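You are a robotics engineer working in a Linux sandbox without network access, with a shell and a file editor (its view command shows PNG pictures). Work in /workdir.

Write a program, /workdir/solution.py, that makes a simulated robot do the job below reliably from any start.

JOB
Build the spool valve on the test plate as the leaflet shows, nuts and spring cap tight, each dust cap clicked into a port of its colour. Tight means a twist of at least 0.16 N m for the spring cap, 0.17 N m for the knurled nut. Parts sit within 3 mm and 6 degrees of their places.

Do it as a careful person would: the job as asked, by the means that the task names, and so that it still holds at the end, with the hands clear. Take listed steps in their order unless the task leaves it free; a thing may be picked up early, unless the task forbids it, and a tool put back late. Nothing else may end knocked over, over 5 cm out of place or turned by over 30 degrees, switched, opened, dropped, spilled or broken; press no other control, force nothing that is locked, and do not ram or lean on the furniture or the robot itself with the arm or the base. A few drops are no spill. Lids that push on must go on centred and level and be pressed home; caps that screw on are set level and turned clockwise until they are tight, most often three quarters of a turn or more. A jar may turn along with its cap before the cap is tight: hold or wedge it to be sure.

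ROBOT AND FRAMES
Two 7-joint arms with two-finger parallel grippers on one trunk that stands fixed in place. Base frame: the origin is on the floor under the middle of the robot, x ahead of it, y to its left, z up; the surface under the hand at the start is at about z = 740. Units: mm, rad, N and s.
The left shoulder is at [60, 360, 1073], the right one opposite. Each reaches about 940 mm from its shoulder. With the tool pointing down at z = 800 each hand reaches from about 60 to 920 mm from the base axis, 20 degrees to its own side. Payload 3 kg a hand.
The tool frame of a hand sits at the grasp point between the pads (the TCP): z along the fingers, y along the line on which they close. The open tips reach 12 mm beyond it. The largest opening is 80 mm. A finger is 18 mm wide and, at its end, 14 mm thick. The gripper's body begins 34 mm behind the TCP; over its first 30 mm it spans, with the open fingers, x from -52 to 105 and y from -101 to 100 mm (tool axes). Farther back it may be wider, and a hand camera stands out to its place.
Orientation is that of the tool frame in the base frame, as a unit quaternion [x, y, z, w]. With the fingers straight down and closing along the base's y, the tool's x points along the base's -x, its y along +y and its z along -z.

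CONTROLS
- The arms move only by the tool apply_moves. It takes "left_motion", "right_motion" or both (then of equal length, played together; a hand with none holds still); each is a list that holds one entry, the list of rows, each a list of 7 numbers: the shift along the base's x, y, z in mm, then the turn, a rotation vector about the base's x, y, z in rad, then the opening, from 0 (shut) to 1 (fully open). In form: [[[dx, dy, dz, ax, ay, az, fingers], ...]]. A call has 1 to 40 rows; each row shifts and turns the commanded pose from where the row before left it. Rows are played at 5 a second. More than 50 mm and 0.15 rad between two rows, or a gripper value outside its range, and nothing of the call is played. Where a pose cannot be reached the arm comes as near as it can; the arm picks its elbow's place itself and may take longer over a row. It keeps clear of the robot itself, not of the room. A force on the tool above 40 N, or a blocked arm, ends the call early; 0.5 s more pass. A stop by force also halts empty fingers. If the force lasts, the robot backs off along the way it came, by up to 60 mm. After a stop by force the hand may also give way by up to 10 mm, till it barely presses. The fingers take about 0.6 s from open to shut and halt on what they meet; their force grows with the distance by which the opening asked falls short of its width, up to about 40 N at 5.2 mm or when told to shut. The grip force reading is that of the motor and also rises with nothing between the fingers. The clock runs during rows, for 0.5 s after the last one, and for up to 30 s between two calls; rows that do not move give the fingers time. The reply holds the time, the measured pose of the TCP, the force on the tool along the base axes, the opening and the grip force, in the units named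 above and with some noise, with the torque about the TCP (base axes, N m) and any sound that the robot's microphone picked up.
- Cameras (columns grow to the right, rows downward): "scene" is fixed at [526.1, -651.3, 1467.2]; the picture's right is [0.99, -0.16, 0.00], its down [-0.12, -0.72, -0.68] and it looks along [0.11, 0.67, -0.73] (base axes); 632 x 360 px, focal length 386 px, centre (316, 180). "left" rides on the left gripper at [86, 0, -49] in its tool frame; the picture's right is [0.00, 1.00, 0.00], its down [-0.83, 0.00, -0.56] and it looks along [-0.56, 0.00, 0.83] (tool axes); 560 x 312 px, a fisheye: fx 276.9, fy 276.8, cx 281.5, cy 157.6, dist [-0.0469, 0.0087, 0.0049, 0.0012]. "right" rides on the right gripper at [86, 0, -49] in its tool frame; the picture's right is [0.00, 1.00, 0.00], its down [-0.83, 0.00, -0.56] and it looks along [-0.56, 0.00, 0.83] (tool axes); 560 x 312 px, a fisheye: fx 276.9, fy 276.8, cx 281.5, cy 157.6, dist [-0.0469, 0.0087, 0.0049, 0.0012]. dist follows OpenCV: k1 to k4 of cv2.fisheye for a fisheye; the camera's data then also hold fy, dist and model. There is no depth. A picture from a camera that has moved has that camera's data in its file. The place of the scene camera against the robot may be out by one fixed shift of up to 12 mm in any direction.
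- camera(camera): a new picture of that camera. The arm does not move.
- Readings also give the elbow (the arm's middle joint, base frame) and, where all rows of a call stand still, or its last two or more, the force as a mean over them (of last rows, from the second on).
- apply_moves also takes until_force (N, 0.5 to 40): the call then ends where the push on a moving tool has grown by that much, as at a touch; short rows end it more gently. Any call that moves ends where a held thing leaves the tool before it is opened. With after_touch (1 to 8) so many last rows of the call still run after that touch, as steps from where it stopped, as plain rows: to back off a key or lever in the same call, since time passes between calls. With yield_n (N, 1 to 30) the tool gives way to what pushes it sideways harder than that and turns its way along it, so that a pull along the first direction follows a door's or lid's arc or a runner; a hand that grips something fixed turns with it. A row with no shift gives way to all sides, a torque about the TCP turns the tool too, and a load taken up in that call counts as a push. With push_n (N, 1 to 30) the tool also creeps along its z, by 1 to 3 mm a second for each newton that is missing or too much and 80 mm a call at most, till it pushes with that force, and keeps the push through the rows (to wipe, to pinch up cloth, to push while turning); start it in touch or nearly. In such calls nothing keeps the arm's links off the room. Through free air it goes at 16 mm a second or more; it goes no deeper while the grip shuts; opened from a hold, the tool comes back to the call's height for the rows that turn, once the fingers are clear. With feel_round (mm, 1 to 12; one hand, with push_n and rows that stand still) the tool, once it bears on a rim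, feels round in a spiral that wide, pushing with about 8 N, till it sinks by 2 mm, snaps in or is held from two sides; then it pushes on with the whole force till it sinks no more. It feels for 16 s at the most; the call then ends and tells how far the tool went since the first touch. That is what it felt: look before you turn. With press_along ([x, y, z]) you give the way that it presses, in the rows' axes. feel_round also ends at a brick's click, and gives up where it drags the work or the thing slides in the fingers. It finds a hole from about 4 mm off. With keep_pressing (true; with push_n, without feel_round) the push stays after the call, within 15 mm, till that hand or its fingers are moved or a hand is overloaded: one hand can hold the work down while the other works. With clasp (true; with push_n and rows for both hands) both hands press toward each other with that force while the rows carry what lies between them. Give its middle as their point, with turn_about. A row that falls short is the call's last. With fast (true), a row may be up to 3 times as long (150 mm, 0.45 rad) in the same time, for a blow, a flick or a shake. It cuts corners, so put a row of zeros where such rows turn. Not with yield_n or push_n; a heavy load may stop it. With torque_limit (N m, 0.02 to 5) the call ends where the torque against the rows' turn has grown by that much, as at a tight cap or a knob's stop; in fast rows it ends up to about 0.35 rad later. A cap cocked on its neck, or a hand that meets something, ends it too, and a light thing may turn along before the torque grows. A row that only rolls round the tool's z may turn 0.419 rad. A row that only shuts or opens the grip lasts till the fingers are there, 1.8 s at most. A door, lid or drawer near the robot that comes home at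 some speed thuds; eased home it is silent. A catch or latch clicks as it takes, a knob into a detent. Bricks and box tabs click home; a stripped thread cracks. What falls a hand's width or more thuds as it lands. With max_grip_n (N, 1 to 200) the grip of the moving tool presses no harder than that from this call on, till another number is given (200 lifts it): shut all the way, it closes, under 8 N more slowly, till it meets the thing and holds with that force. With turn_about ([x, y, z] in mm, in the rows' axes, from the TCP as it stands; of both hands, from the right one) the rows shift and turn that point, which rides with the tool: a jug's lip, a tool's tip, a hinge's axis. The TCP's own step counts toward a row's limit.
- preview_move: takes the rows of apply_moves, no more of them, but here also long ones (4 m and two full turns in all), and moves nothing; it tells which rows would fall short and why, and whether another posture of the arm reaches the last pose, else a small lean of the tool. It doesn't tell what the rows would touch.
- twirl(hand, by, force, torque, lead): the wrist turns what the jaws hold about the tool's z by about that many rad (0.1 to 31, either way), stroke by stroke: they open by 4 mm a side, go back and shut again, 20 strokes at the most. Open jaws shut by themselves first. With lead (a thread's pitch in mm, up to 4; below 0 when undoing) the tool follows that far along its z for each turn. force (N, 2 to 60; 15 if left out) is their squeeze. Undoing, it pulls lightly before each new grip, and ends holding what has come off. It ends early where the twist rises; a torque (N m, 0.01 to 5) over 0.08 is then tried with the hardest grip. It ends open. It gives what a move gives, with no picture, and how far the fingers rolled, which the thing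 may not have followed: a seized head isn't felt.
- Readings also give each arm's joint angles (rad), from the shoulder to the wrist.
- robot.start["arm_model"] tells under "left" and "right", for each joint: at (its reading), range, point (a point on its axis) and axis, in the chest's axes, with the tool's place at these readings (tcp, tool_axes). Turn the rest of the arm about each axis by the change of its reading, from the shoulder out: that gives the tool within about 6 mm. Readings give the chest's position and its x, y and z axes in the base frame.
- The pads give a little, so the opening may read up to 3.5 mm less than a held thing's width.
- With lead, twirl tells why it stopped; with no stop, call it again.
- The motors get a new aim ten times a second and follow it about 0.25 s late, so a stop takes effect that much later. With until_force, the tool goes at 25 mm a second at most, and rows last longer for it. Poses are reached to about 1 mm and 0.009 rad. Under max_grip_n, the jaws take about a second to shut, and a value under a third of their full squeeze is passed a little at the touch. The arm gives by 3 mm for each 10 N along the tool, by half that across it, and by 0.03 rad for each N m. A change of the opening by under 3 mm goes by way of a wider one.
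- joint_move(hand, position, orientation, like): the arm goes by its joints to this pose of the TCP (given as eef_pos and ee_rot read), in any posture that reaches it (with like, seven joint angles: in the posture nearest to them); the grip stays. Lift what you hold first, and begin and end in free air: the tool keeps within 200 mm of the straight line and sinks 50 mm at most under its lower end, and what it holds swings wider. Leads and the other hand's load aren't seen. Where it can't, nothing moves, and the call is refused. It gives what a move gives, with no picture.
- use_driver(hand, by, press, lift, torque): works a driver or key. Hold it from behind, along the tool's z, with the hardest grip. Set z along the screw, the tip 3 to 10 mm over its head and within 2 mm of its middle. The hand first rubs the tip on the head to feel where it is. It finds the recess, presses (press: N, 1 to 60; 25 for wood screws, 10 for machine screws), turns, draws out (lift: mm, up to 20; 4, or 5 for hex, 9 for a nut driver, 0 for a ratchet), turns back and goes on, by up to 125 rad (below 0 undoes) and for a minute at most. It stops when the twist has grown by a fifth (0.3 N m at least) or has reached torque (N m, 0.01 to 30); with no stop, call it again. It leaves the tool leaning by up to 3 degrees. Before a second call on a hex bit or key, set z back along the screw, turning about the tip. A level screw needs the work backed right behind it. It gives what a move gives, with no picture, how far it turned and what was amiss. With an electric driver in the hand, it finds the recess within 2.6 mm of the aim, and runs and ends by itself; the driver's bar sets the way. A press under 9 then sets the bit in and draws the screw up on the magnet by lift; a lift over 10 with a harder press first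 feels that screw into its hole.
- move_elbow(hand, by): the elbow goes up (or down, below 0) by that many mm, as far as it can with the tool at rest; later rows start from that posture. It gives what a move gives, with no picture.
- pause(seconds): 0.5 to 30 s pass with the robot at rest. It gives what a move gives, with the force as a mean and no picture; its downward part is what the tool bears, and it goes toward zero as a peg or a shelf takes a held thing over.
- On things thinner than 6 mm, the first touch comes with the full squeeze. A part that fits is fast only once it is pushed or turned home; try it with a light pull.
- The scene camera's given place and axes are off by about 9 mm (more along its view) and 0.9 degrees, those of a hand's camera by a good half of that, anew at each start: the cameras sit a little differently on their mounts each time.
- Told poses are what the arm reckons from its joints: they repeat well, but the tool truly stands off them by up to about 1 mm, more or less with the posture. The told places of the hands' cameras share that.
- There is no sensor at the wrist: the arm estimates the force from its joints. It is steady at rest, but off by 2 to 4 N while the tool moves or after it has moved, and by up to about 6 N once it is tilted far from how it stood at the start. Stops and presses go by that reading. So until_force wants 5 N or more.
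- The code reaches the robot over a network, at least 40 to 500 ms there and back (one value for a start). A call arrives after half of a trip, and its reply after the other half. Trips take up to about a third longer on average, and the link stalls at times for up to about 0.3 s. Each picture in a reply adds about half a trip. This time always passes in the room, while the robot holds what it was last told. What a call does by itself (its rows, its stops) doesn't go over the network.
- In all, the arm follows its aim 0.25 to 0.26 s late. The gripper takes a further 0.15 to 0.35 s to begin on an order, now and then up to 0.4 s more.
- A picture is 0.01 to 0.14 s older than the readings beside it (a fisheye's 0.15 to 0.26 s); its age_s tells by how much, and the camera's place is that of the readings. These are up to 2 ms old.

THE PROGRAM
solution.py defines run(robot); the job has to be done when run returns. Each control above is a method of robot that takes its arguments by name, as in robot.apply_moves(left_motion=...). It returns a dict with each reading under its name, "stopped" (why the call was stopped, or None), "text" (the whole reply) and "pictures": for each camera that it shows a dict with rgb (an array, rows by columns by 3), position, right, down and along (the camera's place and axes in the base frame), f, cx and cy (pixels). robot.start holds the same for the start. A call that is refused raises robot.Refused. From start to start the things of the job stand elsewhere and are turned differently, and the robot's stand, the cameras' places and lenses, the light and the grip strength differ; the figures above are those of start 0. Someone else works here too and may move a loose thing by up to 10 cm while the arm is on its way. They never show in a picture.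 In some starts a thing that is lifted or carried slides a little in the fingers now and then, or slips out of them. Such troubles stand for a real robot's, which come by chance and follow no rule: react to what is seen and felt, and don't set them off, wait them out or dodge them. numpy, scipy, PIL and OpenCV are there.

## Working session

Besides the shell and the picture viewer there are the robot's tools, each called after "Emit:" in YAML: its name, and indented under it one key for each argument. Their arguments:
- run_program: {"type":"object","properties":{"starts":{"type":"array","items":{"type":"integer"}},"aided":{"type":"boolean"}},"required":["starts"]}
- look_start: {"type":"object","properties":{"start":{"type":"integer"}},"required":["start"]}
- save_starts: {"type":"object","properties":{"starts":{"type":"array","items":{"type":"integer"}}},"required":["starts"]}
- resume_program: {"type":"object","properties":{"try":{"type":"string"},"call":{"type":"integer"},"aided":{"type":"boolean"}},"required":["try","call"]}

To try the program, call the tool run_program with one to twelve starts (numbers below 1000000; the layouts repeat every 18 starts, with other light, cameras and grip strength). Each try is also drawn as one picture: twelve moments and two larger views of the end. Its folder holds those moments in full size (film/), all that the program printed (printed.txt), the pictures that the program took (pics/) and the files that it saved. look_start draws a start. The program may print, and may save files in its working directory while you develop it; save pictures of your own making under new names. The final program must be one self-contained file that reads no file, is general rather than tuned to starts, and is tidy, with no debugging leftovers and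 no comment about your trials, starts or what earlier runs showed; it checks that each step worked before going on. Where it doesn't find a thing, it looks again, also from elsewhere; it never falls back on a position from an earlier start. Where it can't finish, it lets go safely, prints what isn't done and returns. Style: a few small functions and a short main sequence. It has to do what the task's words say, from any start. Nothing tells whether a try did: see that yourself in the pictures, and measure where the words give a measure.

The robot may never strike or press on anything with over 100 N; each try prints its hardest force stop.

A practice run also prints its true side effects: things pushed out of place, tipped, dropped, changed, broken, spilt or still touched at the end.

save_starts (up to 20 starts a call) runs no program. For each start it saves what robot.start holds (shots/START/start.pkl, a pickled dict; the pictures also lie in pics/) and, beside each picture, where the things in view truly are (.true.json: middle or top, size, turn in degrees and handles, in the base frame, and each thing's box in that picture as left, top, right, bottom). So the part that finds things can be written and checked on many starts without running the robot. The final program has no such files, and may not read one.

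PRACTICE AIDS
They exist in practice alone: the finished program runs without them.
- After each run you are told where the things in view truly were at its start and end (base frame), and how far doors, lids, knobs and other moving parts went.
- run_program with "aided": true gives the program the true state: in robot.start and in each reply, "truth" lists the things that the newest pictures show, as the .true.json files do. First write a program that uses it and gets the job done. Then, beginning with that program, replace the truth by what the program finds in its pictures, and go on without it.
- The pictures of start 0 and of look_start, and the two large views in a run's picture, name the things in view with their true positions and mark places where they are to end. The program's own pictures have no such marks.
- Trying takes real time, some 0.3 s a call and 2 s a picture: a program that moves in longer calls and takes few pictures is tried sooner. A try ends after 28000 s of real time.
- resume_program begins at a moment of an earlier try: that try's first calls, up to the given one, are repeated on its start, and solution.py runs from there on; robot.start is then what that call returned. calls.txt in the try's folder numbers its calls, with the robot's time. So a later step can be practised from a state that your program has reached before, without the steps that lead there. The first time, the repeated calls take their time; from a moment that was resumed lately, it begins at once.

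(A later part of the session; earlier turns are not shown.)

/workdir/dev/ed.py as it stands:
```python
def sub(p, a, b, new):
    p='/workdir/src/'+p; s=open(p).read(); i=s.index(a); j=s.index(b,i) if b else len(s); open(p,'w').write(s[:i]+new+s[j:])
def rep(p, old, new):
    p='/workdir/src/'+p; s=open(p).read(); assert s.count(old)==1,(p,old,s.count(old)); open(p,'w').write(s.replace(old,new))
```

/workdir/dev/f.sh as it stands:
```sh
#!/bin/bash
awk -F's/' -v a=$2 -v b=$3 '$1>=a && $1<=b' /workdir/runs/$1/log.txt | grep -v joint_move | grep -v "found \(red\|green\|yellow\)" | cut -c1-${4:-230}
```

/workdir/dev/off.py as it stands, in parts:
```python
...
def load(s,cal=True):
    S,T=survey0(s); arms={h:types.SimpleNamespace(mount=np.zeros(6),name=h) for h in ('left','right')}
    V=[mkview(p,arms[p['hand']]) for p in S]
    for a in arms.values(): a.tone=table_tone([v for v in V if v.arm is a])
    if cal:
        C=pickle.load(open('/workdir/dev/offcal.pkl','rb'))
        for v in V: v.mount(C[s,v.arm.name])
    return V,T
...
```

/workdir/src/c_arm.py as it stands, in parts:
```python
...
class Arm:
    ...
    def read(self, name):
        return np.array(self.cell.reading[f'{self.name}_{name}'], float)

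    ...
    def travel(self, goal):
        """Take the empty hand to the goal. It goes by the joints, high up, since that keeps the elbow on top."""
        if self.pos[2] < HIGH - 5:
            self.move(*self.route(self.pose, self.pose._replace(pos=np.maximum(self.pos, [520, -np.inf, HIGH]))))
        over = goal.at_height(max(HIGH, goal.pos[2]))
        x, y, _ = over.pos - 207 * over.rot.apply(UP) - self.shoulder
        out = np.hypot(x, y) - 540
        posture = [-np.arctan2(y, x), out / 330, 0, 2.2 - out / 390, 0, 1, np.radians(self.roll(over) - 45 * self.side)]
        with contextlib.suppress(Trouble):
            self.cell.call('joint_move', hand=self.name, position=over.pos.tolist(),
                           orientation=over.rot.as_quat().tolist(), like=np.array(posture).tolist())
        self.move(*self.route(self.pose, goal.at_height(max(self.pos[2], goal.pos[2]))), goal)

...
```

```bash
cd /workdir && sed -n '305,313p' runs/024_start109/calls.txt | cut -c1-200; grep -n "^\(28[0-9]\|29[0-9]\|30[0-9]\|31[0-2]\) " runs/024_start109/joints.txt | sed 's/ l \[.*\] r \[/ r [/' | cut -c1-160 | tail -12; echo; dev/f.sh 024_start104 60 420 200| grep -v "found\|sighting"; awk '$1>=150 && $1<=241' runs/024_start104/joints.txt | sed 's/ l \[.*\] r \[/ r [/' | cut -c1-160 | awk 'NR<14 || NR%5==0 || NR>66'
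```

```text
305 791.9 s apply_moves
306 792.7 s apply_moves
307 809.2 s apply_moves
308 825.3 s apply_moves
309 826.6 s apply_moves
310 827.7 s apply_moves
311 834.2 s apply_moves
312 835.5 s apply_moves
313 836.4 s apply_moves
264:301 apply_moves r [650.  79. 793.] y113 p-0 el [ 372. -281. 1131.] q [ 0.04  1.24  0.93  1.27 -1.    1.12 -0.91]
265:302 apply_moves r [651.  79. 793.] y113 p0 el [ 372. -283. 1131.] q [ 0.03  1.23  0.93  1.28 -1.01  1.11 -0.91]
266:303 apply_moves r [651.  79. 793.] y113 p-0 el [ 372. -284. 1130.] q [ 0.03  1.24  0.94  1.28 -1.02  1.11 -0.91]
267:304 apply_moves r [651.  78. 793.] y113 p-0 el [ 373. -285. 1130.] q [ 0.03  1.24  0.94  1.29 -1.03  1.11 -0.9 ]
268:305 apply_moves r [651.  79. 793.] y113 p-0 el [ 372. -283. 1129.] q [ 0.03  1.24  0.95  1.27 -1.02  1.12 -0.9 ]
269:306 apply_moves r [651.  79. 793.] y113 p0 el [ 373. -285. 1130.] q [ 0.02  1.24  0.95  1.28 -1.02  1.11 -0.9 ]
270:307 apply_moves r [651.  79. 793.] y113 p-0 el [ 373. -285. 1129.] q [ 0.02  1.24  0.95  1.28 -1.03  1.12 -0.9 ]
271:308 apply_moves r [651.  78. 793.] y113 p0 el [ 373. -286. 1129.] q [ 0.02  1.24  0.95  1.29 -1.03  1.11 -0.9 ]
272:309 apply_moves r [651.  79. 793.] y108 p0 el [ 373. -285. 1131.] q [ 0.03  1.24  0.94  1.29 -1.02  1.11 -0.81]
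273:310 apply_moves r [651.  78. 793.] y108 p0 el [ 373. -285. 1131.] q [ 0.03  1.24  0.94  1.29 -1.02  1.11 -0.81]
274:311 apply_moves r [651.  78. 793.] y69 p0 el [ 369. -279. 1139.] q [ 0.06  1.2   0.88  1.29 -0.95  1.08 -0.15]
275:312 apply_moves r [651.  78. 793.] y68 p0 el [ 369. -279. 1139.] q [ 0.06  1.2   0.88  1.29 -0.95  1.08 -0.14]

65s/103/2 #55 calibrated left 32 [  0.1    1.87   4.65  -1.79  -0.24  -0.28 650.75 -79.01 765.1    0.03] 0.17
65s/104/2 #55 calibrated left 30 [  0.05   1.87   4.63  -1.77  -0.22  -0.25 650.73 -78.99 765.06   0.03] 0.16
102s/154/2 #82 calibrated right 34 [ -4.1   -0.74   8.    -0.49  -0.42   0.23 650.55 -80.26 764.65  -0.02] 0.17
102s/155/3 #82 calibrated right 34 [ -4.11  -0.76   8.01  -0.51  -0.41   0.24 650.56 -80.25 764.67  -0.02] 0.17
102s/398/50 #82 ASIDE sleeve [746.48  33.43 740.  ] up True left y-68 p0 > y-90 p0 at [440.64 -79.73 739.87] cost 0.6
146s/429/51 #90 [20] above sleeve [746.96  33.73 740.06] yaw 42.5 tilt 0.0 err [-0.04  0.73 -0.19] tilt 0 yaw 158.0
154s/439/51 #98 [21] close sleeve [747.11  33.63 739.76] yaw 42.5 tilt 0.0 err [ 0.11  0.63 -0.49] tilt 0 yaw 158.0
157s/443/51 #102 shut [-0.09 -0.71 87.64] 27.8 35.5
158s/445/51 #103   >  {'until_force': 15} l [747.   33.6 836.4] F [-0.4, -1.3, -2.2] T -0.14 w 27.80 []
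170s/466/52 #106   >  {'until_force': 6} l [440.7 -79.8 827.5] F [-0.6, 1.1, 0.3] T -0.17 w 27.80 ['stopped in row 10 (left hand): FORCE']
174s/481/61 #110 STEP body [733.83 106.48 740.  ] up True left y3 p0 > y-90 p0 at [650.64 -79.62 764.87] cost 0.8
191s/498/61 #116 [22] above body [733.21 106.61 740.06] yaw -87.0 tilt 0.0 err [-0.79  0.61 -0.19] tilt 0 yaw -177.0
198s/507/62 #122 [23] close body [733.52 106.64 739.78] yaw -87.0 tilt 0.0 err [-0.48  0.64 -0.47] tilt 0 yaw -177.0
203s/513/62 #127 shut [-0.24  0.23 59.92] 44.0 35.7
204s/515/62 #128   >  {'until_force': 15} l [732.5 106.5 808.4] F [-0.9, -0.7, -4.4] T -0.07 w 44.00 []
212s/532/63 #131 [24] hold body [650.93 -79.89 799.78] yaw -179.8 tilt 0.3 err [-0.02  0.28 -0.47] tilt 0 yaw 90.0 slide -0.00 held [-0.24  0.21 59.92] edges 0.54 colour 0.87
212s/532/63 #131 mark plate [0.2  0.04 0.  ] -0.05 0.63
219s/543/63 #136   >  {'until_force': 8} l [650.9 -79.2 824.8] F [0.3, 0.4, -2.8] T 0.00 w 44.00 ['stopped in row 15 (left hand): FORCE']
219s/543/63 #136 foot -0.18
225s/550/63 #142 [25] placed body [650.64 -79.62 764.87] yaw 0.0 tilt 0.0 err [ 0.64 -0.62 -0.38] tilt 0 yaw 90.0
225s/551/64 #142 STEP nut [ 483.27 -380.99  740.  ] up True right y45 p0 > y-70 p0 at [ 650.67 -137.62  774.87] cost 4.1
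238s/564/64 #150 [26] above nut [ 483.13 -381.89  739.67] yaw 121.1 tilt 0.0 err [-0.87 -0.89 -0.33] tilt 0 yaw -48.0
243s/570/64 #155 [27] close nut [ 483.16 -381.88  739.67] yaw 121.1 tilt 0.0 err [-0.84 -0.88 -0.33] tilt 0 yaw -48.0
244s/571/64 #156 shut [-0.01 -0.35 16.83] 24.0 35.9
245s/573/64 #157   >  {'until_force': 15} r [ 482.5 -381.3  766.1] F [2.0, 0.8, -1.4] T -0.10 w 24.00 []
256s/594/67 #160 [28] hold nut [ 650.5  -170.4   799.17] yaw 6.4 tilt 0.3 err [-0.52 -0.36  0.17] tilt 0 yaw -163.0 slide -0.00 held [-0.01 -0.59 16.83] edges 0.65 colour 0.37
256s/594/67 #160 mark plate [-0.17  0.24  0.  ] 0.10 0.56
261s/602/67 #165   >  {'until_force': 8} r [ 651.1 -138.   799. ] F [1.8, 1.1, 0.6] T 0.29 w 24.00 ['stopped in row 6 (right hand): FORCE']
261s/602/67 #165 foot 0.50
262s/604/67 #166   >  {} r [ 651.1 -138.   799. ] F [1.9, 3.8, -2.5] T 0.26 w 24.00 ['right hand out of reach, approached as far as the arm can: row 1 (row 1: joint 1, 7 at its end (1 is at the should
270s/614/67 #174   >  {} r [ 651.2 -137.8  792.4] F [3.1, 0.5, 0.2] T -0.01 w 24.50 ['right hand out of reach, approached as far as the arm can: row 2 (row 2: joint 1, 7 at its end (1 is at the should
275s/619/67 #178   >  {} r [ 651.2 -137.6  792.4] F [1.2, 2.6, 0.2] T 0.14 w 24.00 ['right hand out of reach, approached as far as the arm can: row 2 (row 2: joint 1, 7 at its end (1 is at the shoulde
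280s/627/67 #183   >  {} r [ 651.  -137.1  792.8] F [5.2, 4.1, 0.8] T -0.08 w 24.00 ['right hand out of reach, approached as far as the arm can: row 2 (row 2: joint 1, 7 at its end (1 is at the should
285s/634/67 #188   >  {} r [ 651.2 -138.2  792.7] F [3.6, 2.4, 0.5] T 0.05 w 24.00 ['right hand out of reach, approached as far as the arm can: row 2 (row 2: joint 1, 7 at its end (1 is at the shoulde
290s/642/67 #192   >  {} r [ 651.2 -137.9  791.9] F [4.7, 2.5, 0.3] T 0.10 w 24.00 ['right hand out of reach, approached as far as the arm can: row 2 (row 2: joint 1, 7 at its end (1 is at the shoulde
296s/650/67 #197   >  {} r [ 651.1 -138.   792.4] F [5.3, 3.9, 1.1] T 0.10 w 24.00 ['right hand out of reach, approached as far as the arm can: row 2 (row 2: joint 1, 7 at its end (1 is at the shoulde
300s/657/67 #200   >  {} r [ 651.1 -137.4  792.3] F [4.1, 4.9, -0.6] T 0.03 w 24.50 ['right hand out of reach, approached as far as the arm can: row 2 (row 2: joint 1, 7 at its end (1 is at the should
304s/663/67 #203   >  {} r [ 651.1 -137.9  792.1] F [4.9, 2.7, 0.2] T -0.01 w 24.50 ['right hand out of reach, approached as far as the arm can: row 2 (row 2: joint 1, 7 at its end (1 is at the should
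309s/671/67 #208   >  {} r [ 651.1 -138.   792.3] F [4.7, 3.5, 0.1] T 0.06 w 24.50 ['right hand out of reach, approached as far as the arm can: row 2 (row 2: joint 1, 7 at its end (1 is at the shoulde
314s/678/67 #213   >  {} r [ 651.1 -137.6  792.4] F [7.6, 3.2, -0.3] T -0.01 w 24.50 ['right hand out of reach, approached as far as the arm can: row 2 (row 2: joint 1, 7 at its end (1 is at the shoul
320s/685/67 #218   >  {} r [ 651.3 -137.6  792.4] F [5.0, 1.5, -0.4] T 0.11 w 24.80 ['right hand out of reach, approached as far as the arm can: row 2 (row 2: joint 1, 7 at its end (1 is at the should
328s/696/67 #221   >  {'torque_limit': 0.33} r [ 653.6 -160.4  802.5] F [2.9, -0.1, -1.8] T 0.09 w 0.00 ['stopped in row 19 (right hand): the held thing left the tool']
335s/704/67 #228   >  {} r [ 651.3 -138.   793. ] F [3.2, 2.1, 0.7] T -0.09 w 24.80 ['right hand out of reach, approached as far as the arm can: row 2 (row 2: joint 1, 7 at its end (1 is at the should
341s/710/67 #233   >  {} r [ 651.  -137.8  792.8] F [3.1, 4.0, 0.3] T 0.00 w 24.50 ['right hand out of reach, approached as far as the arm can: row 2 (row 2: joint 1, 7 at its end (1 is at the shoulde
348s/720/67 #236   >  {'torque_limit': 0.33} r [ 652.4 -150.2  797.3] F [3.8, 18.5, -13.0] T 0.08 w 23.50 []
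351s/725/67 #239 TROUBLE the right arm did not get to [ 650. -138.  792.]: None
151 apply_moves r [ 483. -381.  798.] y45 p0 el [ 201. -509. 1327.] q [ 2.01 -0.5  -2.23  2.55 -0.99  0.46 -0.14]
152 apply_moves r [ 483. -382.  797.] y45 p-0 el [ 202. -508. 1327.] q [ 2.01 -0.49 -2.23  2.55 -0.99  0.47 -0.13]
153 apply_moves r [ 483. -382.  756.] y45 p-0 el [ 232. -521. 1299.] q [ 2.15 -0.6  -2.4   2.49 -1.16  0.43 -0.01]
154 pause r [ 483. -382.  757.] y45 p-0 el [ 232. -521. 1299.] q [ 2.15 -0.6  -2.4   2.49 -1.16  0.43 -0.01]
156 apply_moves r [ 483. -382.  756.] y45 p-0 el [ 232. -522. 1299.] q [ 2.15 -0.6  -2.4   2.49 -1.15  0.44 -0.02]
157 apply_moves r [ 482. -381.  766.] y45 p-0 el [ 225. -519. 1306.] q [ 2.12 -0.58 -2.36  2.51 -1.12  0.45 -0.04]
158 apply_moves r [ 651. -170.  816.] y-70 p0 el [ 327. -412. 1254.] q [ 2.74 -0.79 -2.39  1.89 -0.76  0.78  2.  ]
159 pause r [ 651. -170.  816.] y-70 p0 el [ 327. -412. 1254.] q [ 2.74 -0.79 -2.39  1.89 -0.76  0.78  2.  ]
161 apply_moves r [ 652. -138.  807.] y-70 p-0 el [ 338. -397. 1241.] q [ 2.81 -0.83 -2.39  1.84 -0.77  0.8   2.05]
162 apply_moves r [ 650. -137.  807.] y-70 p-1 el [ 337. -398. 1242.] q [ 2.8  -0.83 -2.39  1.84 -0.78  0.79  2.04]
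163 apply_moves r [ 651. -138.  808.] y-70 p-0 el [ 337. -398. 1242.] q [ 2.8  -0.83 -2.39  1.84 -0.77  0.8   2.05]
164 apply_moves r [ 651. -138.  807.] y-70 p-0 el [ 337. -397. 1242.] q [ 2.81 -0.83 -2.4   1.84 -0.78  0.79  2.06]
165 apply_moves r [ 651. -138.  799.] y-70 p-0 el [ 340. -396. 1237.] q [ 2.81 -0.84 -2.4   1.84 -0.79  0.78  2.07]
167 apply_moves r [ 651. -138.  799.] y-73 p-1 el [ 337. -387. 1244.] q [ 2.86 -0.81 -2.46  1.84 -0.72  0.75  2.07]
172 apply_moves r [ 651. -139.  793.] y-67 p0 el [ 342. -397. 1233.] q [ 2.81 -0.86 -2.41  1.83 -0.81  0.78  2.01]
177 apply_moves r [ 650. -138.  792.] y-67 p-0 el [ 343. -398. 1232.] q [ 2.81 -0.86 -2.4   1.83 -0.81  0.78  2.03]
182 apply_moves r [ 651. -138.  793.] y-67 p0 el [ 343. -398. 1232.] q [ 2.81 -0.86 -2.4   1.83 -0.82  0.79  2.03]
187 apply_moves r [ 651. -138.  793.] y-67 p0 el [ 342. -399. 1232.] q [ 2.81 -0.86 -2.4   1.83 -0.82  0.78  2.02]
192 apply_moves r [ 651. -138.  792.] y-73 p-0 el [ 340. -387. 1239.] q [ 2.86 -0.83 -2.46  1.84 -0.74  0.74  2.08]
197 apply_moves r [ 651. -138.  792.] y-73 p-1 el [ 340. -387. 1239.] q [ 2.86 -0.83 -2.46  1.84 -0.74  0.75  2.07]
202 apply_moves r [ 651. -138.  792.] y-67 p0 el [ 343. -397. 1232.] q [ 2.81 -0.86 -2.4   1.83 -0.82  0.78  2.02]
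207 apply_moves r [ 650. -139.  792.] y-67 p0 el [ 342. -399. 1233.] q [ 2.81 -0.86 -2.4   1.84 -0.82  0.78  2.02]
212 apply_moves r [ 650. -138.  792.] y-67 p0 el [ 342. -397. 1233.] q [ 2.82 -0.86 -2.41  1.83 -0.81  0.78  2.02]
217 apply_moves r [ 650. -138.  792.] y-67 p0 el [ 343. -398. 1232.] q [ 2.81 -0.86 -2.4   1.83 -0.82  0.79  2.03]
219 apply_moves r [ 652. -142.  795.] y-75 p-1 el [ 339. -388. 1241.] q [ 2.85 -0.82 -2.47  1.83 -0.69  0.75  2.07]
220 apply_moves r [ 653. -142.  795.] y-75 p-1 el [ 339. -388. 1241.] q [ 2.86 -0.82 -2.47  1.84 -0.69  0.75  2.08]
221 apply_moves r [ 654. -160.  802.] y-86 p-7 el [ 331. -392. 1253.] q [ 2.85 -0.77 -2.52  1.87 -0.48  0.69  2.08]
222 apply_moves r [ 654. -160.  802.] y-86 p-7 el [ 331. -392. 1253.] q [ 2.85 -0.77 -2.52  1.87 -0.48  0.69  2.08]
223 apply_moves r [ 654. -160.  802.] y-86 p-7 el [ 331. -392. 1253.] q [ 2.85 -0.77 -2.52  1.87 -0.48  0.69  2.08]
224 apply_moves r [ 651. -138.  792.] y-67 p-0 el [ 340. -388. 1239.] q [ 2.86 -0.83 -2.46  1.84 -0.76  0.75  1.99]
225 apply_moves r [ 650. -138.  793.] y-67 p-0 el [ 341. -392. 1236.] q [ 2.84 -0.84 -2.44  1.84 -0.78  0.76  2.  ]
226 apply_moves r [ 650. -138.  791.] y-67 p0 el [ 343. -396. 1232.] q [ 2.82 -0.86 -2.41  1.83 -0.8   0.79  2.01]
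227 apply_moves r [ 651. -138.  793.] y-67 p0 el [ 342. -397. 1233.] q [ 2.82 -0.86 -2.41  1.83 -0.81  0.78  2.02]
228 apply_moves r [ 651. -138.  793.] y-72 p-0 el [ 340. -387. 1239.] q [ 2.86 -0.83 -2.46  1.84 -0.74  0.74  2.07]
229 apply_moves r [ 651. -139.  793.] y-67 p-0 el [ 342. -399. 1232.] q [ 2.81 -0.86 -2.4   1.83 -0.81  0.78  2.02]
230 apply_moves r [ 650. -139.  792.] y-67 p-0 el [ 343. -398. 1232.] q [ 2.81 -0.86 -2.4   1.83 -0.81  0.78  2.02]
231 apply_moves r [ 650. -138.  792.] y-67 p-0 el [ 343. -398. 1232.] q [ 2.81 -0.86 -2.4   1.83 -0.81  0.78  2.02]
232 apply_moves r [ 651. -138.  792.] y-67 p-0 el [ 343. -398. 1231.] q [ 2.81 -0.87 -2.4   1.83 -0.81  0.78  2.01]
233 apply_moves r [ 651. -138.  793.] y-72 p-0 el [ 340. -388. 1238.] q [ 2.86 -0.83 -2.46  1.84 -0.74  0.75  2.07]
234 apply_moves r [ 652. -143.  794.] y-75 p-1 el [ 339. -388. 1241.] q [ 2.86 -0.82 -2.47  1.84 -0.69  0.75  2.08]
235 apply_moves r [ 652. -143.  794.] y-75 p-1 el [ 339. -388. 1241.] q [ 2.86 -0.82 -2.47  1.84 -0.69  0.75  2.08]
236 apply_moves r [ 652. -150.  797.] y-86 p-7 el [ 334. -388. 1249.] q [ 2.86 -0.78 -2.52  1.87 -0.48  0.68  2.09]
237 apply_moves r [ 652. -150.  797.] y-86 p-7 el [ 334. -388. 1249.] q [ 2.86 -0.79 -2.52  1.87 -0.49  0.68  2.09]
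238 apply_moves r [ 652. -150.  797.] y-86 p-7 el [ 334. -388. 1249.] q [ 2.86 -0.79 -2.52  1.87 -0.49  0.68  2.09]
239 apply_moves r [ 653. -149.  798.] y-68 p0 el [ 336. -387. 1245.] q [ 2.86 -0.81 -2.48  1.85 -0.72  0.75  1.97]
240 pause r [ 653. -149.  798.] y-68 p0 el [ 336. -387. 1245.] q [ 2.86 -0.81 -2.48  1.85 -0.72  0.75  1.97]
```

```bash
cd /workdir && awk '$1>=76 && $1<=151' runs/024_start104/joints.txt | sed 's/ l \[.*\] r \[/ r [/' | cut -c1-160 | uniq -f2 | tail -16; grep "joint_move" runs/024_start104/log.txt | awk -F'#' '{split($2,a," "); if (a[1]>140 && a[1]<150) print}' | cut -c1-600; python3 - <<'E'
import pickle
M=pickle.load(open('/workdir/shots/0/start.pkl','rb'))['arm_model']
for h in M: print(h,M[h]['range'] if isinstance(M[h],dict) else M[h])
E
python3 - <<'E'
import glob,re,numpy as np
for f in sorted(glob.glob('/workdir/runs/02[2-4]*/joints.txt')):
    Q=[];N=[]
    for l in open(f):
        q=re.findall(r'q \[(.*?)\]',l); Q.append([np.array(x.split(),float) for x in q]); N.append(int(l.split()[0]))
    Q=np.array(Q); big=(np.abs(Q[:,:,0])>1.7)
    print(f.split('/')[-2],'max |q1|',np.abs(Q[:,:,0]).max(0),'max |q3|',np.abs(Q[:,:,2]).max(0),'q5',np.abs(Q[:,:,4]).max(0),'n big',big.sum(0))
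E
```

```text
85 apply_moves r [ 400. -390. 1060.] y-0 p-0 el [ -65. -369. 1374.] q [ 0.01 -0.65 -0.09  2.71 -0.06  1.08 -0.04]
87 joint_move r [ 400. -390. 1060.] y-0 p-0 el [ -65. -369. 1375.] q [ 0.01 -0.65 -0.09  2.71 -0.06  1.08 -0.03]
89 pause r [ 400. -390. 1060.] y-0 p-0 el [ -65. -369. 1375.] q [ 0.01 -0.65 -0.09  2.71 -0.06  1.08 -0.04]
95 apply_moves r [ 400. -390. 1060.] y-0 p-0 el [ -65. -369. 1375.] q [ 0.01 -0.65 -0.09  2.71 -0.06  1.08 -0.03]
96 apply_moves r [ 400. -390. 1060.] y-0 p-0 el [ -65. -369. 1375.] q [ 0.01 -0.65 -0.09  2.71 -0.06  1.08 -0.04]
110 apply_moves r [ 401. -390. 1060.] y-0 p-0 el [ -65. -369. 1375.] q [ 0.01 -0.65 -0.09  2.71 -0.06  1.08 -0.04]
111 apply_moves r [ 400. -390. 1060.] y-0 p-0 el [ -65. -369. 1375.] q [ 0.01 -0.65 -0.09  2.71 -0.06  1.08 -0.04]
112 apply_moves r [ 400. -390. 1060.] y-0 p-0 el [ -65. -369. 1375.] q [ 0.01 -0.65 -0.09  2.71 -0.06  1.08 -0.03]
113 joint_move r [ 401. -390. 1060.] y-0 p-0 el [ -65. -369. 1375.] q [ 0.01 -0.65 -0.09  2.71 -0.06  1.08 -0.04]
114 apply_moves r [ 400. -390. 1060.] y-0 p-0 el [ -65. -369. 1375.] q [ 0.01 -0.65 -0.09  2.71 -0.06  1.08 -0.04]
140 apply_moves r [ 401. -390. 1060.] y-0 p-0 el [ -65. -369. 1375.] q [ 0.01 -0.65 -0.09  2.71 -0.06  1.08 -0.04]
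141 pause r [ 400. -390. 1060.] y-0 p-0 el [ -65. -369. 1375.] q [ 0.01 -0.65 -0.09  2.71 -0.06  1.08 -0.04]
147 joint_move r [ 483. -381.  990.] y45 p-0 el [  60. -525. 1355.] q [ 1.1  -0.59 -1.13  2.54 -0.65  0.98 -0.35]
148 apply_moves r [ 484. -381.  838.] y45 p0 el [ 170. -491. 1351.] q [ 1.82 -0.4  -2.    2.6  -0.8   0.51 -0.27]
149 pause r [ 483. -382.  838.] y45 p0 el [ 170. -491. 1351.] q [ 1.81 -0.4  -2.    2.6  -0.8   0.51 -0.27]
151 apply_moves r [ 483. -381.  798.] y45 p0 el [ 201. -509. 1327.] q [ 2.01 -0.5  -2.23  2.55 -0.99  0.46 -0.14]
230s/555/64 #144   > joint_move {'hand': 'left', 'position': [400.0, 390.0, 1060.0], 'orientation': [0.0, 1.0, 0.0, 6.123233995736766e-17], 'like': [-0.08800737352774077, -0.6020576869166053, 0.0, 2.709433427390974, 0.0, 1.0, -0.0880073735277407]} l [ 400.2  389.7 1060. ] F [-0.5, 0.2, -1.2] T -0.05 w 53.00 []
235s/560/64 #147   > joint_move {'hand': 'right', 'position': [483.2694135972468, -380.98555883011676, 990.0], 'orientation': [-0.3826834323650898, 0.9238795325112867, 2.3432602026631493e-17, 5.657130561438501e-17], 'like': [0.04953910747735799, -0.35215356710438006, 0.0, 2.497976095242168, 0.0, 1.0, 0.8349372708748065]} r [ 483.3 -381.   990. ] F [1.2, 0.7, 0.6] T 0.19 w 32.80 []
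left [[-2.86234, 2.86234], [-1.72788, 1.72788], [-2.86234, 2.86234], [0.10472, 3.03687], [-2.86234, 2.86234], [-0.57596, 3.12414], [-3.64774, 2.07694]]
right [[-2.86234, 2.86234], [-1.72788, 1.72788], [-2.86234, 2.86234], [0.10472, 3.03687], [-2.86234, 2.86234], [-0.57596, 3.12414], [-3.64774, 2.07694]]
022_start10 max |q1| [0.83 1.41] max |q3| [0.3  1.61] q5 [0.35 1.48] n big [0 0]
022_start12 max |q1| [0.89 1.68] max |q3| [1.31 1.96] q5 [0.35 1.54] n big [0 0]
022_start13 max |q1| [0.98 2.4 ] max |q3| [1.05 2.08] q5 [0.81 2.  ] n big [0 8]
022_start14 max |q1| [0.93 2.86] max |q3| [0.34 2.46] q5 [0.33 1.56] n big [ 0 56]
022_start2 max |q1| [0.97 1.6 ] max |q3| [0.35 1.87] q5 [0.41 2.34] n big [0 0]
022_start5 max |q1| [0.86 2.54] max |q3| [1.36 2.41] q5 [0.35 1.53] n big [ 0 20]
022_start6 max |q1| [0.79 2.86] max |q3| [0.27 2.45] q5 [0.34 1.6 ] n big [ 0 23]
022_start9 max |q1| [0.72 1.69] max |q3| [0.57 1.88] q5 [0.93 2.14] n big [0 0]
023_start18 max |q1| [0.78 2.47] max |q3| [0.36 1.88] q5 [0.38 1.52] n big [ 0 14]
023_start19 max |q1| [1.03 1.49] max |q3| [0.66 1.87] q5 [1.01 1.11] n big [0 0]
023_start21 max |q1| [0.67 2.3 ] max |q3| [0.41 2.07] q5 [0.4 1.9] n big [ 0 14]
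023_start22 max |q1| [1.24 2.5 ] max |q3| [0.72 2.08] q5 [0.66 1.91] n big [ 0 39]
023_start25 max |q1| [1.11 2.4 ] max |q3| [0.56 2.01] q5 [1.26 1.92] n big [ 0 52]
023_start26 max |q1| [1.41 2.69] max |q3| [1.61 1.88] q5 [1.72 1.74] n big [ 0 23]
023_start29 max |q1| [0.79 2.57] max |q3| [0.36 2.29] q5 [0.36 1.54] n big [ 0 16]
023_start33 max |q1| [0.84 2.86] max |q3| [1.06 2.29] q5 [0.46 1.53] n big [ 0 67]
023_start34 max |q1| [0.8  2.52] max |q3| [0.5  2.27] q5 [0.67 1.54] n big [ 0 30]
023_start35 max |q1| [1.11 1.66] max |q3| [0.38 1.86] q5 [0.34 1.54] n big [0 0]
024_start100 max |q1| [0.84 1.65] max |q3| [0.59 1.67] q5 [0.51 1.55] n big [0 0]
024_start101 max |q1| [0.77 2.81] max |q3| [0.26 2.29] q5 [0.39 1.5 ] n big [ 0 19]
024_start102 max |q1| [0.85 1.58] max |q3| [0.22 1.71] q5 [0.19 1.55] n big [0 0]
024_start103 max |q1| [0.85 1.77] max |q3| [0.42 1.9 ] q5 [0.46 1.9 ] n big [0 4]
024_start104 max |q1| [0.85 2.86] max |q3| [0.33 2.52] q5 [0.28 1.48] n big [  0 122]
024_start105 max |q1| [0.85 1.75] max |q3| [0.26 1.66] q5 [0.19 1.51] n big [0 4]
024_start106 max |q1| [0.8  2.86] max |q3| [0.43 2.32] q5 [0.39 1.48] n big [ 0 53]
024_start107 max |q1| [0.86 1.79] max |q3| [0.34 2.03] q5 [0.27 1.59] n big [ 0 61]
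024_start108 max |q1| [0.78 2.32] max |q3| [0.38 1.87] q5 [0.38 1.53] n big [0 9]
024_start109 max |q1| [1.08 1.49] max |q3| [0.57 1.87] q5 [1.   1.47] n big [0 0]
024_start110 max |q1| [0.9  1.48] max |q3| [0.25 1.87] q5 [0.37 1.55] n big [0 0]
024_start111 max |q1| [0.67 1.51] max |q3| [0.41 1.88] q5 [0.4  1.19] n big [0 0]
```

```bash
cd /workdir && cat > dev/e1.py <<'E'
exec(open('/workdir/dev/ed.py').read())
rep('c_arm.py','''        out = np.hypot(x, y) - 540
        posture = [-np.arctan2(y, x), out / 330, 0, 2.2 - out / 390, 0, 1, np.radians(self.roll(over) - 45 * self.side)]
''','''        out, last = np.hypot(x, y) - 540, np.radians(self.side * self.roll(over) - 45)
        posture = [-self.side * np.arctan2(y, x), out / 330, 0, 2.2 - out / 390, 0, 1, last]
''')
E
python3 dev/e1.py; grep -h "torque_limit" runs/024_start106/log.txt runs/024_start100/log.txt runs/024_start110/log.txt| cut -c1-60
cat > solution.py <<'E'
import numpy as np
def run(robot):
    r = robot.start
    h = min(('left', 'right'), key=lambda h: r[h + '_eef_pos'][2])
    loose = 33 / 80
    def play(rows, **o):
        nonlocal r
        r = robot.apply_moves(**{h + '_motion': [rows]}, **o); return r
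    def T(): return r[h + '_torque'][2]
    def rest(n=4, s=0.5):
        nonlocal r
        out = []
        for _ in range(n):
            r = robot.pause(seconds=s); out.append(T())
        return out
    def roll(a, n, w, **o): return play([[0, 0, 0, 0, 0, a, w]] * n, **o)
    def show(*a): print(*[np.round(x, 2).tolist() if not isinstance(x, str) else x for x in a])
    show(h, 'open at rest', rest(8), rest(3, 2))
    play([[0] * 6 + [0]], max_grip_n=200); show('shut', T(), rest(), r[h + '_finger_force'])
    prof = []
    for k in range(14):
        roll(-0.03, 1, 0); prof.append(T())
    show('profile', prof, rest())
    play([[0] * 6 + [loose]]); show('opened', T(), rest())
    roll(0.14, 3, loose)
    for a, n in ((-0.03, 12), (-0.06, 6), (-0.12, 3), (-0.12, 5), (-0.02, 10), (-0.06, 6)):
        roll(-0.03, 2, loose); b = rest(2)
        play([[0] * 6 + [0]]); c = rest(2)
        roll(a, n, 0); d = [T()] + rest(3)
        play([[0] * 6 + [loose]]); e = rest(3)
        show('turn', a, n, 'open', b, 'shut', c, 'turned', d, 'opened', e, 'twist', np.mean(d[1:]) - np.mean(e))
        roll((-a * n + 0.06) / 5, 5, loose)
    for w in (0, loose):
        out = []
        for lim in (0.1, 0.14, 0.18, 0.22, 0.26, 0.3):
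            roll(-0.03, 3, loose); play([[0] * 6 + [w]])
            roll(-0.03, 16, w, torque_limit=lim); s = r['stopped']
            n = int(s.split('row ')[1].split()[0]) if s else 16
            out.append((lim, n if s else None))
            play([[0] * 6 + [loose]]); roll(0.03 * (n + 3) / 5, 5, loose)
        print('limits', 'shut' if w == 0 else 'open', out)
E
```

```text
405s/827/61 #189   >  {'torque_limit': 0.20995} l [702.  -85
452s/899/61 #204   >  {'torque_limit': 0.20995} l [701.9 -86
496s/961/61 #219   >  {'torque_limit': 0.20995} l [701.2 -86
724s/1301/63 #301   >  {'torque_limit': 0.2071} r [700.8  27
425s/851/61 #179   >  {'torque_limit': 0.21089999999999998} 
667s/1230/62 #264   >  {'torque_limit': 0.20995} r [700.9  7
658s/1214/100 #285   >  {'torque_limit': 0.33} r [651.4 -88.
707s/1297/100 #299   >  {'torque_limit': 0.33} r [651.5 -87.
952s/1639/102 #379   >  {'torque_limit': 0.33} r [651.5  27.
```

Emit:
resume_program:
  try: "024_start106"
  call: 186
  aided: true

```text
start 106: the program ran to its end; ended at 649 s after 190 calls; force stops 0; side effects: sv body is still touched; picture: runs/025_start106/film.png
truly, at the start (base frame, mm): valve body middle [652.0, 368.0, 779.0], turned 26.0 degrees; bronze sleeve middle [562.0, 202.0, 784.0], turned 142.0 degrees; passed spool middle [722.0, 244.0, 790.0], turned -109.0 degrees; spring seat middle [695.0, 190.0, 750.0], turned -87.0 degrees; coil spring middle [540.0, 84.0, 753.0], turned -63.0 degrees; spring cap middle [455.0, -350.0, 775.0], turned -20.0 degrees; knurled nut middle [553.0, -205.0, 748.0], turned -99.0 degrees; knurled nut middle [577.0, -30.0, 748.0], turned 5.0 degrees; red dust cap middle [676.0, -189.0, 751.0], turned -67.0 degrees; yellow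 dust cap middle [834.0, -271.0, 751.0], turned -79.0 degrees; yellow dust cap middle [834.0, -200.0, 751.0], turned 36.0 degrees; green dust cap middle [618.0, -460.0, 751.0], turned 103.0 degrees; plug holder middle [611.0, -305.0, 750.0], turned -90.0 degrees
truly, at the end (base frame, mm): valve body middle [701.0, -30.0, 804.0], turned -90.0 degrees; bronze sleeve middle [562.0, 202.0, 784.0], turned 142.0 degrees; passed spool middle [722.0, 244.0, 790.0], turned -109.0 degrees; spring seat middle [695.0, 190.0, 750.0], turned -87.0 degrees; coil spring middle [540.0, 84.0, 753.0], turned -63.0 degrees; spring cap middle [455.0, -350.0, 775.0], turned -20.0 degrees; knurled nut middle [553.0, -205.0, 748.0], turned -99.0 degrees; knurled nut middle [701.0, -88.0, 783.0], turned -98.0 degrees; red dust cap middle [676.0, -189.0, 751.0], turned -67.0 degrees; yellow dust cap middle [834.0, -271.0, 751.0], turned -79.0 degrees; yellow dust cap middle [834.0, -200.0, 751.0], turned 36.0 degrees; green dust cap middle [618.0, -460.0, 751.0], turned 103.0 degrees; plug holder middle [611.0, -305.0, 750.0], turned -90.0 degrees; leaflet middle [972.0, -36.0, 873.0], turned -92.0 degrees
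left open at rest [-0.1, -0.1, -0.12, -0.12, -0.11, -0.1, -0.1, -0.1] [-0.11, -0.1, -0.1]
shut -0.18 [-0.2, -0.04, -0.22, -0.06] 22.0
profile [0.01, -0.03, 0.0, -0.08, -0.06, -0.13, -0.19, 0.0, 0.03, 0.15, 0.04, 0.05, 0.03, 0.02] [-0.04, -0.01, -0.02, 0.05]
opened -0.17 [-0.17, -0.16, -0.14, -0.13]
turn -0.03 12 open [-0.11, -0.09] shut [-0.01, -0.12] turned [0.04, -0.03, 0.01, -0.04] opened [-0.19, -0.19, -0.18] twist 0.17
turn -0.06 6 open [-0.11, -0.11] shut [-0.08, -0.15] turned [0.06, -0.04, -0.03, -0.06] opened [-0.06, -0.06, -0.06] twist 0.02
turn -0.12 3 open [-0.13, -0.13] shut [-0.11, -0.16] turned [0.02, -0.05, -0.06, -0.02] opened [-0.09, -0.09, -0.09] twist 0.05
turn -0.12 5 open [-0.08, -0.09] shut [-0.14, -0.21] turned [-0.06, -0.14, -0.21, -0.16] opened [-0.21, -0.2, -0.2] twist 0.03
turn -0.02 10 open [-0.22, -0.22] shut [-0.23, -0.18] turned [0.04, -0.17, -0.11, -0.12] opened [-0.14, -0.15, -0.16] twist 0.02
turn -0.06 6 open [-0.22, -0.22] shut [-0.25, -0.31] turned [0.13, 0.06, -0.04, -0.05] opened [-0.15, -0.16, -0.16] twist 0.15
limits shut [(0.1, 3), (0.14, 10), (0.18, 12), (0.22, None), (0.26, 15), (0.3, None)]
limits open [(0.1, None), (0.14, None), (0.18, None), (0.22, None), (0.26, None), (0.3, None)]
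```

Emit:
resume_program:
  try: "024_start109"
  call: 308
  aided: true

```text
start 109: the program ran to its end; ended at 1096 s after 190 calls; force stops 0; side effects: sv body is still touched; picture: runs/026_start109/film.png
truly, at the start (base frame, mm): valve body middle [741.0, 303.0, 779.0], turned -55.0 degrees; bronze sleeve middle [681.0, 172.0, 784.0], turned 171.0 degrees; passed spool middle [487.0, 310.0, 790.0], turned -115.0 degrees; spring seat middle [773.0, 137.0, 750.0], turned -170.0 degrees; coil spring middle [556.0, 359.0, 753.0], turned -40.0 degrees; spring cap middle [703.0, -149.0, 775.0], turned -166.0 degrees; knurled nut middle [752.0, -22.0, 748.0], turned -160.0 degrees; knurled nut middle [387.0, -133.0, 748.0], turned -140.0 degrees; red dust cap middle [631.0, -336.0, 751.0], turned -180.0 degrees; yellow dust cap middle [462.0, 113.0, 751.0], turned -88.0 degrees; yellow dust cap middle [733.0, -297.0, 751.0], turned -90.0 degrees; green dust cap middle [590.0, -127.0, 751.0], turned -81.0 degrees; plug holder middle [561.0, -255.0, 750.0], turned -90.0 degrees
truly, at the end (base frame, mm): valve body middle [651.0, 21.0, 804.0], turned -90.0 degrees; bronze sleeve middle [681.0, 172.0, 784.0], turned 171.0 degrees; passed spool middle [487.0, 310.0, 790.0], turned -115.0 degrees; spring seat middle [773.0, 137.0, 750.0], turned -170.0 degrees; coil spring middle [556.0, 359.0, 753.0], turned -40.0 degrees; spring cap middle [703.0, -149.0, 775.0], turned -166.0 degrees; knurled nut middle [651.0, 78.0, 783.0], turned 144.0 degrees; knurled nut middle [651.0, -38.0, 783.0], turned 49.0 degrees; red dust cap middle [631.0, -336.0, 751.0], turned -180.0 degrees; yellow dust cap middle [462.0, 113.0, 751.0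], turned -88.0 degrees; yellow dust cap middle [733.0, -297.0, 751.0], turned -90.0 degrees; green dust cap middle [590.0, -127.0, 751.0], turned -81.0 degrees; leaflet middle [919.0, -50.0, 873.0], turned -88.0 degrees; plug holder middle [561.0, -255.0, 750.0], turned -90.0 degrees
right open at rest [-0.25, -0.3, -0.27, -0.2, -0.25, -0.25, -0.26, -0.23] [-0.25, -0.29, -0.2]
shut -0.22 [-0.02, -0.38, -0.24, -0.2] 31.8
profile [-0.11, -0.3, -0.21, -0.24, -0.01, -0.09, 0.12, 0.12, 0.1, -0.01, 0.05, -0.01, 0.06, 0.13] [-0.26, -0.08, -0.25, 0.0]
opened -0.32 [-0.29, -0.27, -0.2, -0.25]
turn -0.03 12 open [-0.3, -0.28] shut [-0.31, -0.21] turned [-0.14, -0.25, -0.06, -0.08] opened [-0.36, -0.39, -0.36] twist 0.24
turn -0.06 6 open [-0.34, -0.31] shut [-0.15, -0.34] turned [-0.07, -0.24, 0.06, 0.13] opened [-0.24, -0.21, -0.22] twist 0.21
turn -0.12 3 open [-0.16, -0.12] shut [-0.35, -0.27] turned [0.04, -0.09, -0.13, -0.03] opened [-0.1, -0.11, -0.13] twist 0.03
turn -0.12 5 open [-0.19, -0.22] shut [-0.42, -0.33] turned [-0.41, -0.55, -0.62, -0.27] opened [-0.19, -0.2, -0.23] twist -0.27
turn -0.02 10 open [-0.12, -0.11] shut [-0.19, -0.33] turned [-0.05, -0.25, -0.24, -0.22] opened [-0.17, -0.15, -0.17] twist -0.07
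turn -0.06 6 open [-0.2, -0.16] shut [-0.48, -0.29] turned [-0.16, -0.37, -0.24, -0.13] opened [-0.17, -0.16, -0.14] twist -0.09
limits shut [(0.1, 6), (0.14, 10), (0.18, 11), (0.22, 14), (0.26, None), (0.3, None)]
limits open [(0.1, None), (0.14, None), (0.18, None), (0.22, None), (0.26, None), (0.3, None)]
```

```bash
cd /workdir && cat > dev/nut_head.py <<'E'
import numpy as np
class H:
    def __init__(s, robot):
        s.robot, s.r = robot, robot.start
        s.h = min(('left', 'right'), key=lambda h: s.r[h + '_eef_pos'][2]); s.loose = 33 / 80
        s.p0 = np.array(s.r[s.h + '_eef_pos']); s.y0 = s.yaw()
    def yaw(s):
        from scipy.spatial.transform import Rotation as R
        y = R.from_quat(s.r[s.h + '_ee_rot']).as_matrix()[:, 1]; return np.arctan2(-y[0], y[1])
    def play(s, rows, **o):
        s.r = s.robot.apply_moves(**{s.h + '_motion': [np.array(rows, float).tolist()]}, **o); return s.r
    def T(s): return s.r[s.h + '_torque'][2]
    def roll(s, a, n, w, **o): return s.play([[0, 0, 0, 0, 0, a, w]] * n, **o)
    def grip(s, w, F=200): s.play([[0] * 6 + [w]], max_grip_n=F)
    def back(s, turn=0, shift=(0, 0, 0)):
        s.grip(s.loose)
        for _ in range(2):
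            d = s.p0 + shift - s.r[s.h + '_eef_pos']; a = (s.y0 + turn - s.yaw() + np.pi) % (2 * np.pi) - np.pi; n = int(abs(a) / 0.14) + 1
            s.play([[*d / n, 0, 0, a / n, s.loose]] * n)
    def nut(s):
        t = s.robot.camera(camera=s.h)['truth']
        t = min([x for x in t if 'nut' in x['name']], key=lambda x: np.linalg.norm(np.subtract(x['centre'], s.p0))); return t
def show(*a): print(*[np.round(x, 2).tolist() if not isinstance(x, str) else x for x in a])
E
cat dev/nut_head.py > solution.py; cat >> solution.py <<'E'
def run(robot):
    s = H(robot); print(s.nut())
    for k in range(3):
        s.back(-0.75); s.grip(0); s.roll(0.1, 7, 0); s.grip(s.loose); print('undo', s.nut()['yaw'])
    for F in (5, 8, 12, 16, 20, 25, 200):
        out = []; Ts = []
        for k in range(4 if F == 5 else 3):
            s.back(); s.roll(-0.03, 2, s.loose); t0 = s.T(); s.grip(0, F); f = s.r[s.h + '_finger_force']
            if k == 2:
                for _ in range(12): s.roll(-0.05, 1, 0); Ts.append(s.T() - t0)
            else: s.roll(-0.1, 7, 0)
            s.grip(s.loose); out.append(s.nut()['yaw'])
        show('F', f, 'yaw', out, 'T', np.mean(Ts[3:]), np.std(Ts[3:]))
    for name, shift, a, n in (('slow', (0, 0, 0), -0.02, 35), ('fast', (0, 0, 0), -0.35, 2), ('deep', (0, 0, -3), -0.1, 7), ('deeper', (0, 0, -5), -0.1, 7), ('high', (0, 0, 3), -0.1, 7)):
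        out = []
        for k in range(3):
            s.back(0, shift); s.grip(0); s.roll(a, n, 0); w = s.r[s.h + '_grip_width']; s.grip(s.loose); out.append(s.nut()['yaw'])
        show(name, out, w, s.r[s.h + '_eef_pos'], s.r[s.h + '_ft_force'])
E
```

```text
(no output)
```

Emit:
resume_program:
  try: "024_start109"
  call: 308
  aided: true

```text
start 109: the program ran to its end; ended at 1278 s after 380 calls; force stops 0; side effects: none; picture: runs/027_start109/film.png
truly, at the start (base frame, mm): valve body middle [741.0, 303.0, 779.0], turned -55.0 degrees; bronze sleeve middle [681.0, 172.0, 784.0], turned 171.0 degrees; passed spool middle [487.0, 310.0, 790.0], turned -115.0 degrees; spring seat middle [773.0, 137.0, 750.0], turned -170.0 degrees; coil spring middle [556.0, 359.0, 753.0], turned -40.0 degrees; spring cap middle [703.0, -149.0, 775.0], turned -166.0 degrees; knurled nut middle [752.0, -22.0, 748.0], turned -160.0 degrees; knurled nut middle [387.0, -133.0, 748.0], turned -140.0 degrees; red dust cap middle [631.0, -336.0, 751.0], turned -180.0 degrees; yellow dust cap middle [462.0, 113.0, 751.0], turned -88.0 degrees; yellow dust cap middle [733.0, -297.0, 751.0], turned -90.0 degrees; green dust cap middle [590.0, -127.0, 751.0], turned -81.0 degrees; plug holder middle [561.0, -255.0, 750.0], turned -90.0 degrees
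truly, at the end (base frame, mm): valve body middle [651.0, 21.0, 804.0], turned -90.0 degrees; bronze sleeve middle [681.0, 172.0, 784.0], turned 171.0 degrees; passed spool middle [487.0, 310.0, 790.0], turned -115.0 degrees; coil spring middle [556.0, 359.0, 753.0], turned -40.0 degrees; spring cap middle [703.0, -149.0, 775.0], turned -166.0 degrees; knurled nut middle [651.0, 78.0, 783.0], turned 144.0 degrees; knurled nut middle [651.0, -38.0, 783.0], turned 49.0 degrees; red dust cap middle [631.0, -336.0, 751.0], turned -180.0 degrees; yellow dust cap middle [462.0, 113.0, 751.0], turned -88.0 degrees; yellow dust cap middle [733.0, -297.0, 751.0], turned -90.0 degrees; green dust cap middle [590.0, -127.0, 751.0], turned -81.0 degrees; leaflet middle [919.0, -50.0, 873.0], turned -88.0 degrees; plug holder middle [561.0, -255.0, 750.0], turned -90.0 degrees
{'name': 'knurled nut', 'centre': [651.0, 78.0, 783.0], 'size': [25.0, 25.0, 16.0], 'yaw': 148.0, 'tilt': 0, 'foot_top_z': [775.0, 791.0]}
undo -176.0
undo -136.0
undo -95.0
F 6.7 yaw [-103.0, -142.0, -176.0, 162.0] T 0.02 0.07
F 8.9 yaw [162.0, 161.0, 161.0] T -0.08 0.06
F 9.9 yaw [160.0, 159.0, 159.0] T 0.11 0.04
F 16.1 yaw [156.0, 154.0, 153.0] T 0.08 0.13
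F 18.3 yaw [153.0, 152.0, 151.0] T 0.2 0.1
F 22.3 yaw [151.0, 150.0, 149.0] T 0.16 0.12
F 31.9 yaw [148.0, 148.0, 147.0] T 0.22 0.2
slow [146.0, 145.0, 145.0] 23.6 [651.1, 78.2, 793.5] [1.0, 0.0, 2.2]
fast [145.0, 145.0, 145.0] 23.6 [651.9, 78.2, 793.5] [2.1, 0.6, 1.9]
deep [144.0, 144.0, 144.0] 23.8 [651.2, 77.5, 790.7] [3.1, 0.5, -0.3]
deeper [144.0, 144.0, 144.0] 23.8 [651.9, 78.4, 788.6] [2.5, 0.7, -0.4]
high [144.0, 144.0, 144.0] 23.8 [651.2, 78.1, 795.9] [2.0, 0.6, 0.9]
```

```bash
cd /workdir && cat dev/nut_head.py > solution.py; cat >> solution.py <<'E'
def run(robot):
    s = H(robot); print(s.nut()['yaw'])
    fz = lambda: s.r[s.h + '_ft_force'][2]
    for F in (None, 9, 18, 200):
        w = s.loose if F is None else 0
        res = []
        for sign in (1, -1):
            s.back(0, (0, 0, -5 if sign > 0 else 5)); s.play([[0, 0, sign * 0.5, 0, 0, 0, s.loose]] * 2); f0 = fz()
            s.grip(w, F or 200); f = s.r[s.h + '_finger_force']; prof = []
            for k in range(14):
                s.play([[0, 0, sign * 0.8, 0, 0, 0, w]]); prof.append(fz() - f0)
            show('F', f, sign, np.round(prof, 1), 'z', s.r[s.h + '_eef_pos'][2])
        stops = []
        for lim in (6, 10, 14, 18, 22, 28, 34):
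            if F is None or lim > 2 * F: break
            s.back(0, (0, 0, -5)); s.play([[0, 0, 0.5, 0, 0, 0, s.loose]] * 2); s.grip(0, F)
            s.play([[0, 0, 0.6, 0, 0, 0, 0]] * 25, until_force=lim); st = s.r['stopped']; stops.append((lim, st and st[11:17] + st[30:45]))
        print(stops)
E
```

```text
(no output)
```

Emit:
resume_program:
  try: "024_start109"
  call: 308
  aided: true

```text
start 109: the program ran to its end; ended at 1165 s after 261 calls; force stops 3, the hardest at 40 N; side effects: sv nut0 is still touched; picture: runs/028_start109/film.png
truly, at the start (base frame, mm): valve body middle [741.0, 303.0, 779.0], turned -55.0 degrees; bronze sleeve middle [681.0, 172.0, 784.0], turned 171.0 degrees; passed spool middle [487.0, 310.0, 790.0], turned -115.0 degrees; spring seat middle [773.0, 137.0, 750.0], turned -170.0 degrees; coil spring middle [556.0, 359.0, 753.0], turned -40.0 degrees; spring cap middle [703.0, -149.0, 775.0], turned -166.0 degrees; knurled nut middle [752.0, -22.0, 748.0], turned -160.0 degrees; knurled nut middle [387.0, -133.0, 748.0], turned -140.0 degrees; red dust cap middle [631.0, -336.0, 751.0], turned -180.0 degrees; yellow dust cap middle [462.0, 113.0, 751.0], turned -88.0 degrees; yellow dust cap middle [733.0, -297.0, 751.0], turned -90.0 degrees; green dust cap middle [590.0, -127.0, 751.0], turned -81.0 degrees; plug holder middle [561.0, -255.0, 750.0], turned -90.0 degrees
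truly, at the end (base frame, mm): valve body middle [651.0, 21.0, 804.0], turned -90.0 degrees; bronze sleeve middle [681.0, 172.0, 784.0], turned 171.0 degrees; passed spool middle [487.0, 310.0, 790.0], turned -115.0 degrees; spring seat middle [773.0, 137.0, 750.0], turned -170.0 degrees; coil spring middle [556.0, 359.0, 753.0], turned -40.0 degrees; spring cap middle [703.0, -149.0, 775.0], turned -166.0 degrees; knurled nut middle [651.0, 78.0, 783.0], turned 150.0 degrees; knurled nut middle [651.0, -38.0, 783.0], turned 49.0 degrees; red dust cap middle [631.0, -336.0, 751.0], turned -180.0 degrees; yellow dust cap middle [462.0, 113.0, 751.0], turned -88.0 degrees; yellow dust cap middle [733.0, -297.0, 751.0], turned -90.0 degrees; green dust cap middle [590.0, -127.0, 751.0], turned -81.0 degrees; leaflet middle [919.0, -50.0, 873.0], turned -88.0 degrees; plug holder middle [561.0, -255.0, 750.0], turned -90.0 degrees
148.0
F 0.1 1 [-0.6, -0.8, -0.3, -1.0, -0.3, 0.2, -0.2, -0.2, 0.4, 0.3, 0.4, -0.5, -1.0, 1.3] z 801.1
F 0.0 -1 [-0.5, -0.1, -0.9, 0.3, -1.3, -0.9, -0.4, -1.1, -1.5, -1.1, -0.1, 0.2, 2.6, 2.4] z 787.5
[]
F 8.7 1 [-2.6, -3.3, -3.8, -5.3, -5.6, -5.3, -7.2, -6.8, -6.5, -7.4, -6.8, -6.6, -5.8, -5.2] z 799.7
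F 8.2 -1 [2.2, 2.9, 4.4, 6.7, 8.3, 8.4, 10.5, 12.3, 13.6, 13.8, 15.9, 17.7, 19.5, 21.0] z 797.3
[(6, 'row 8  the force on t'), (10, 'row 25: the held thin'), (14, 'row 25: the held thin'), (18, 'row 25: the held thin')]
F 16.1 1 [1.3, 0.4, -0.8, -2.7, -5.7, -6.3, -8.0, -9.6, -12.2, -12.9, -11.0, -11.1, -10.1, -10.9] z 796.2
F 18.8 -1 [-0.3, 0.4, 2.6, 4.9, 7.6, 8.6, 9.4, 9.6, 10.2, 12.0, 12.2, 17.6, 17.7, 19.6] z 797.2
[(6, 'row 7  the force on t'), (10, 'row 11: the force on '), (14, 'row 21: the force on '), (18, None), (22, None), (28, None), (34, None)]
F 31.8 1 [-3.3, -4.6, -9.9, -7.9, -13.4, -16.1, -17.5, -19.7, -20.8, -21.1, -21.5, -21.4, -21.0, -20.0] z 794.4
F 32.4 -1 [1.6, 7.9, 9.0, 10.8, 11.5, 10.5, 13.3, 14.7, 15.9, 17.1, 19.3, 21.1, 23.4, 23.5] z 797.4
[(6, 'row 7  the force on t'), (10, 'row 8  the force on t'), (14, 'row 14: the force on '), (18, 'row 16: the force on '), (22, 'row 19: the force on '), (28, None), (34, None)]
```

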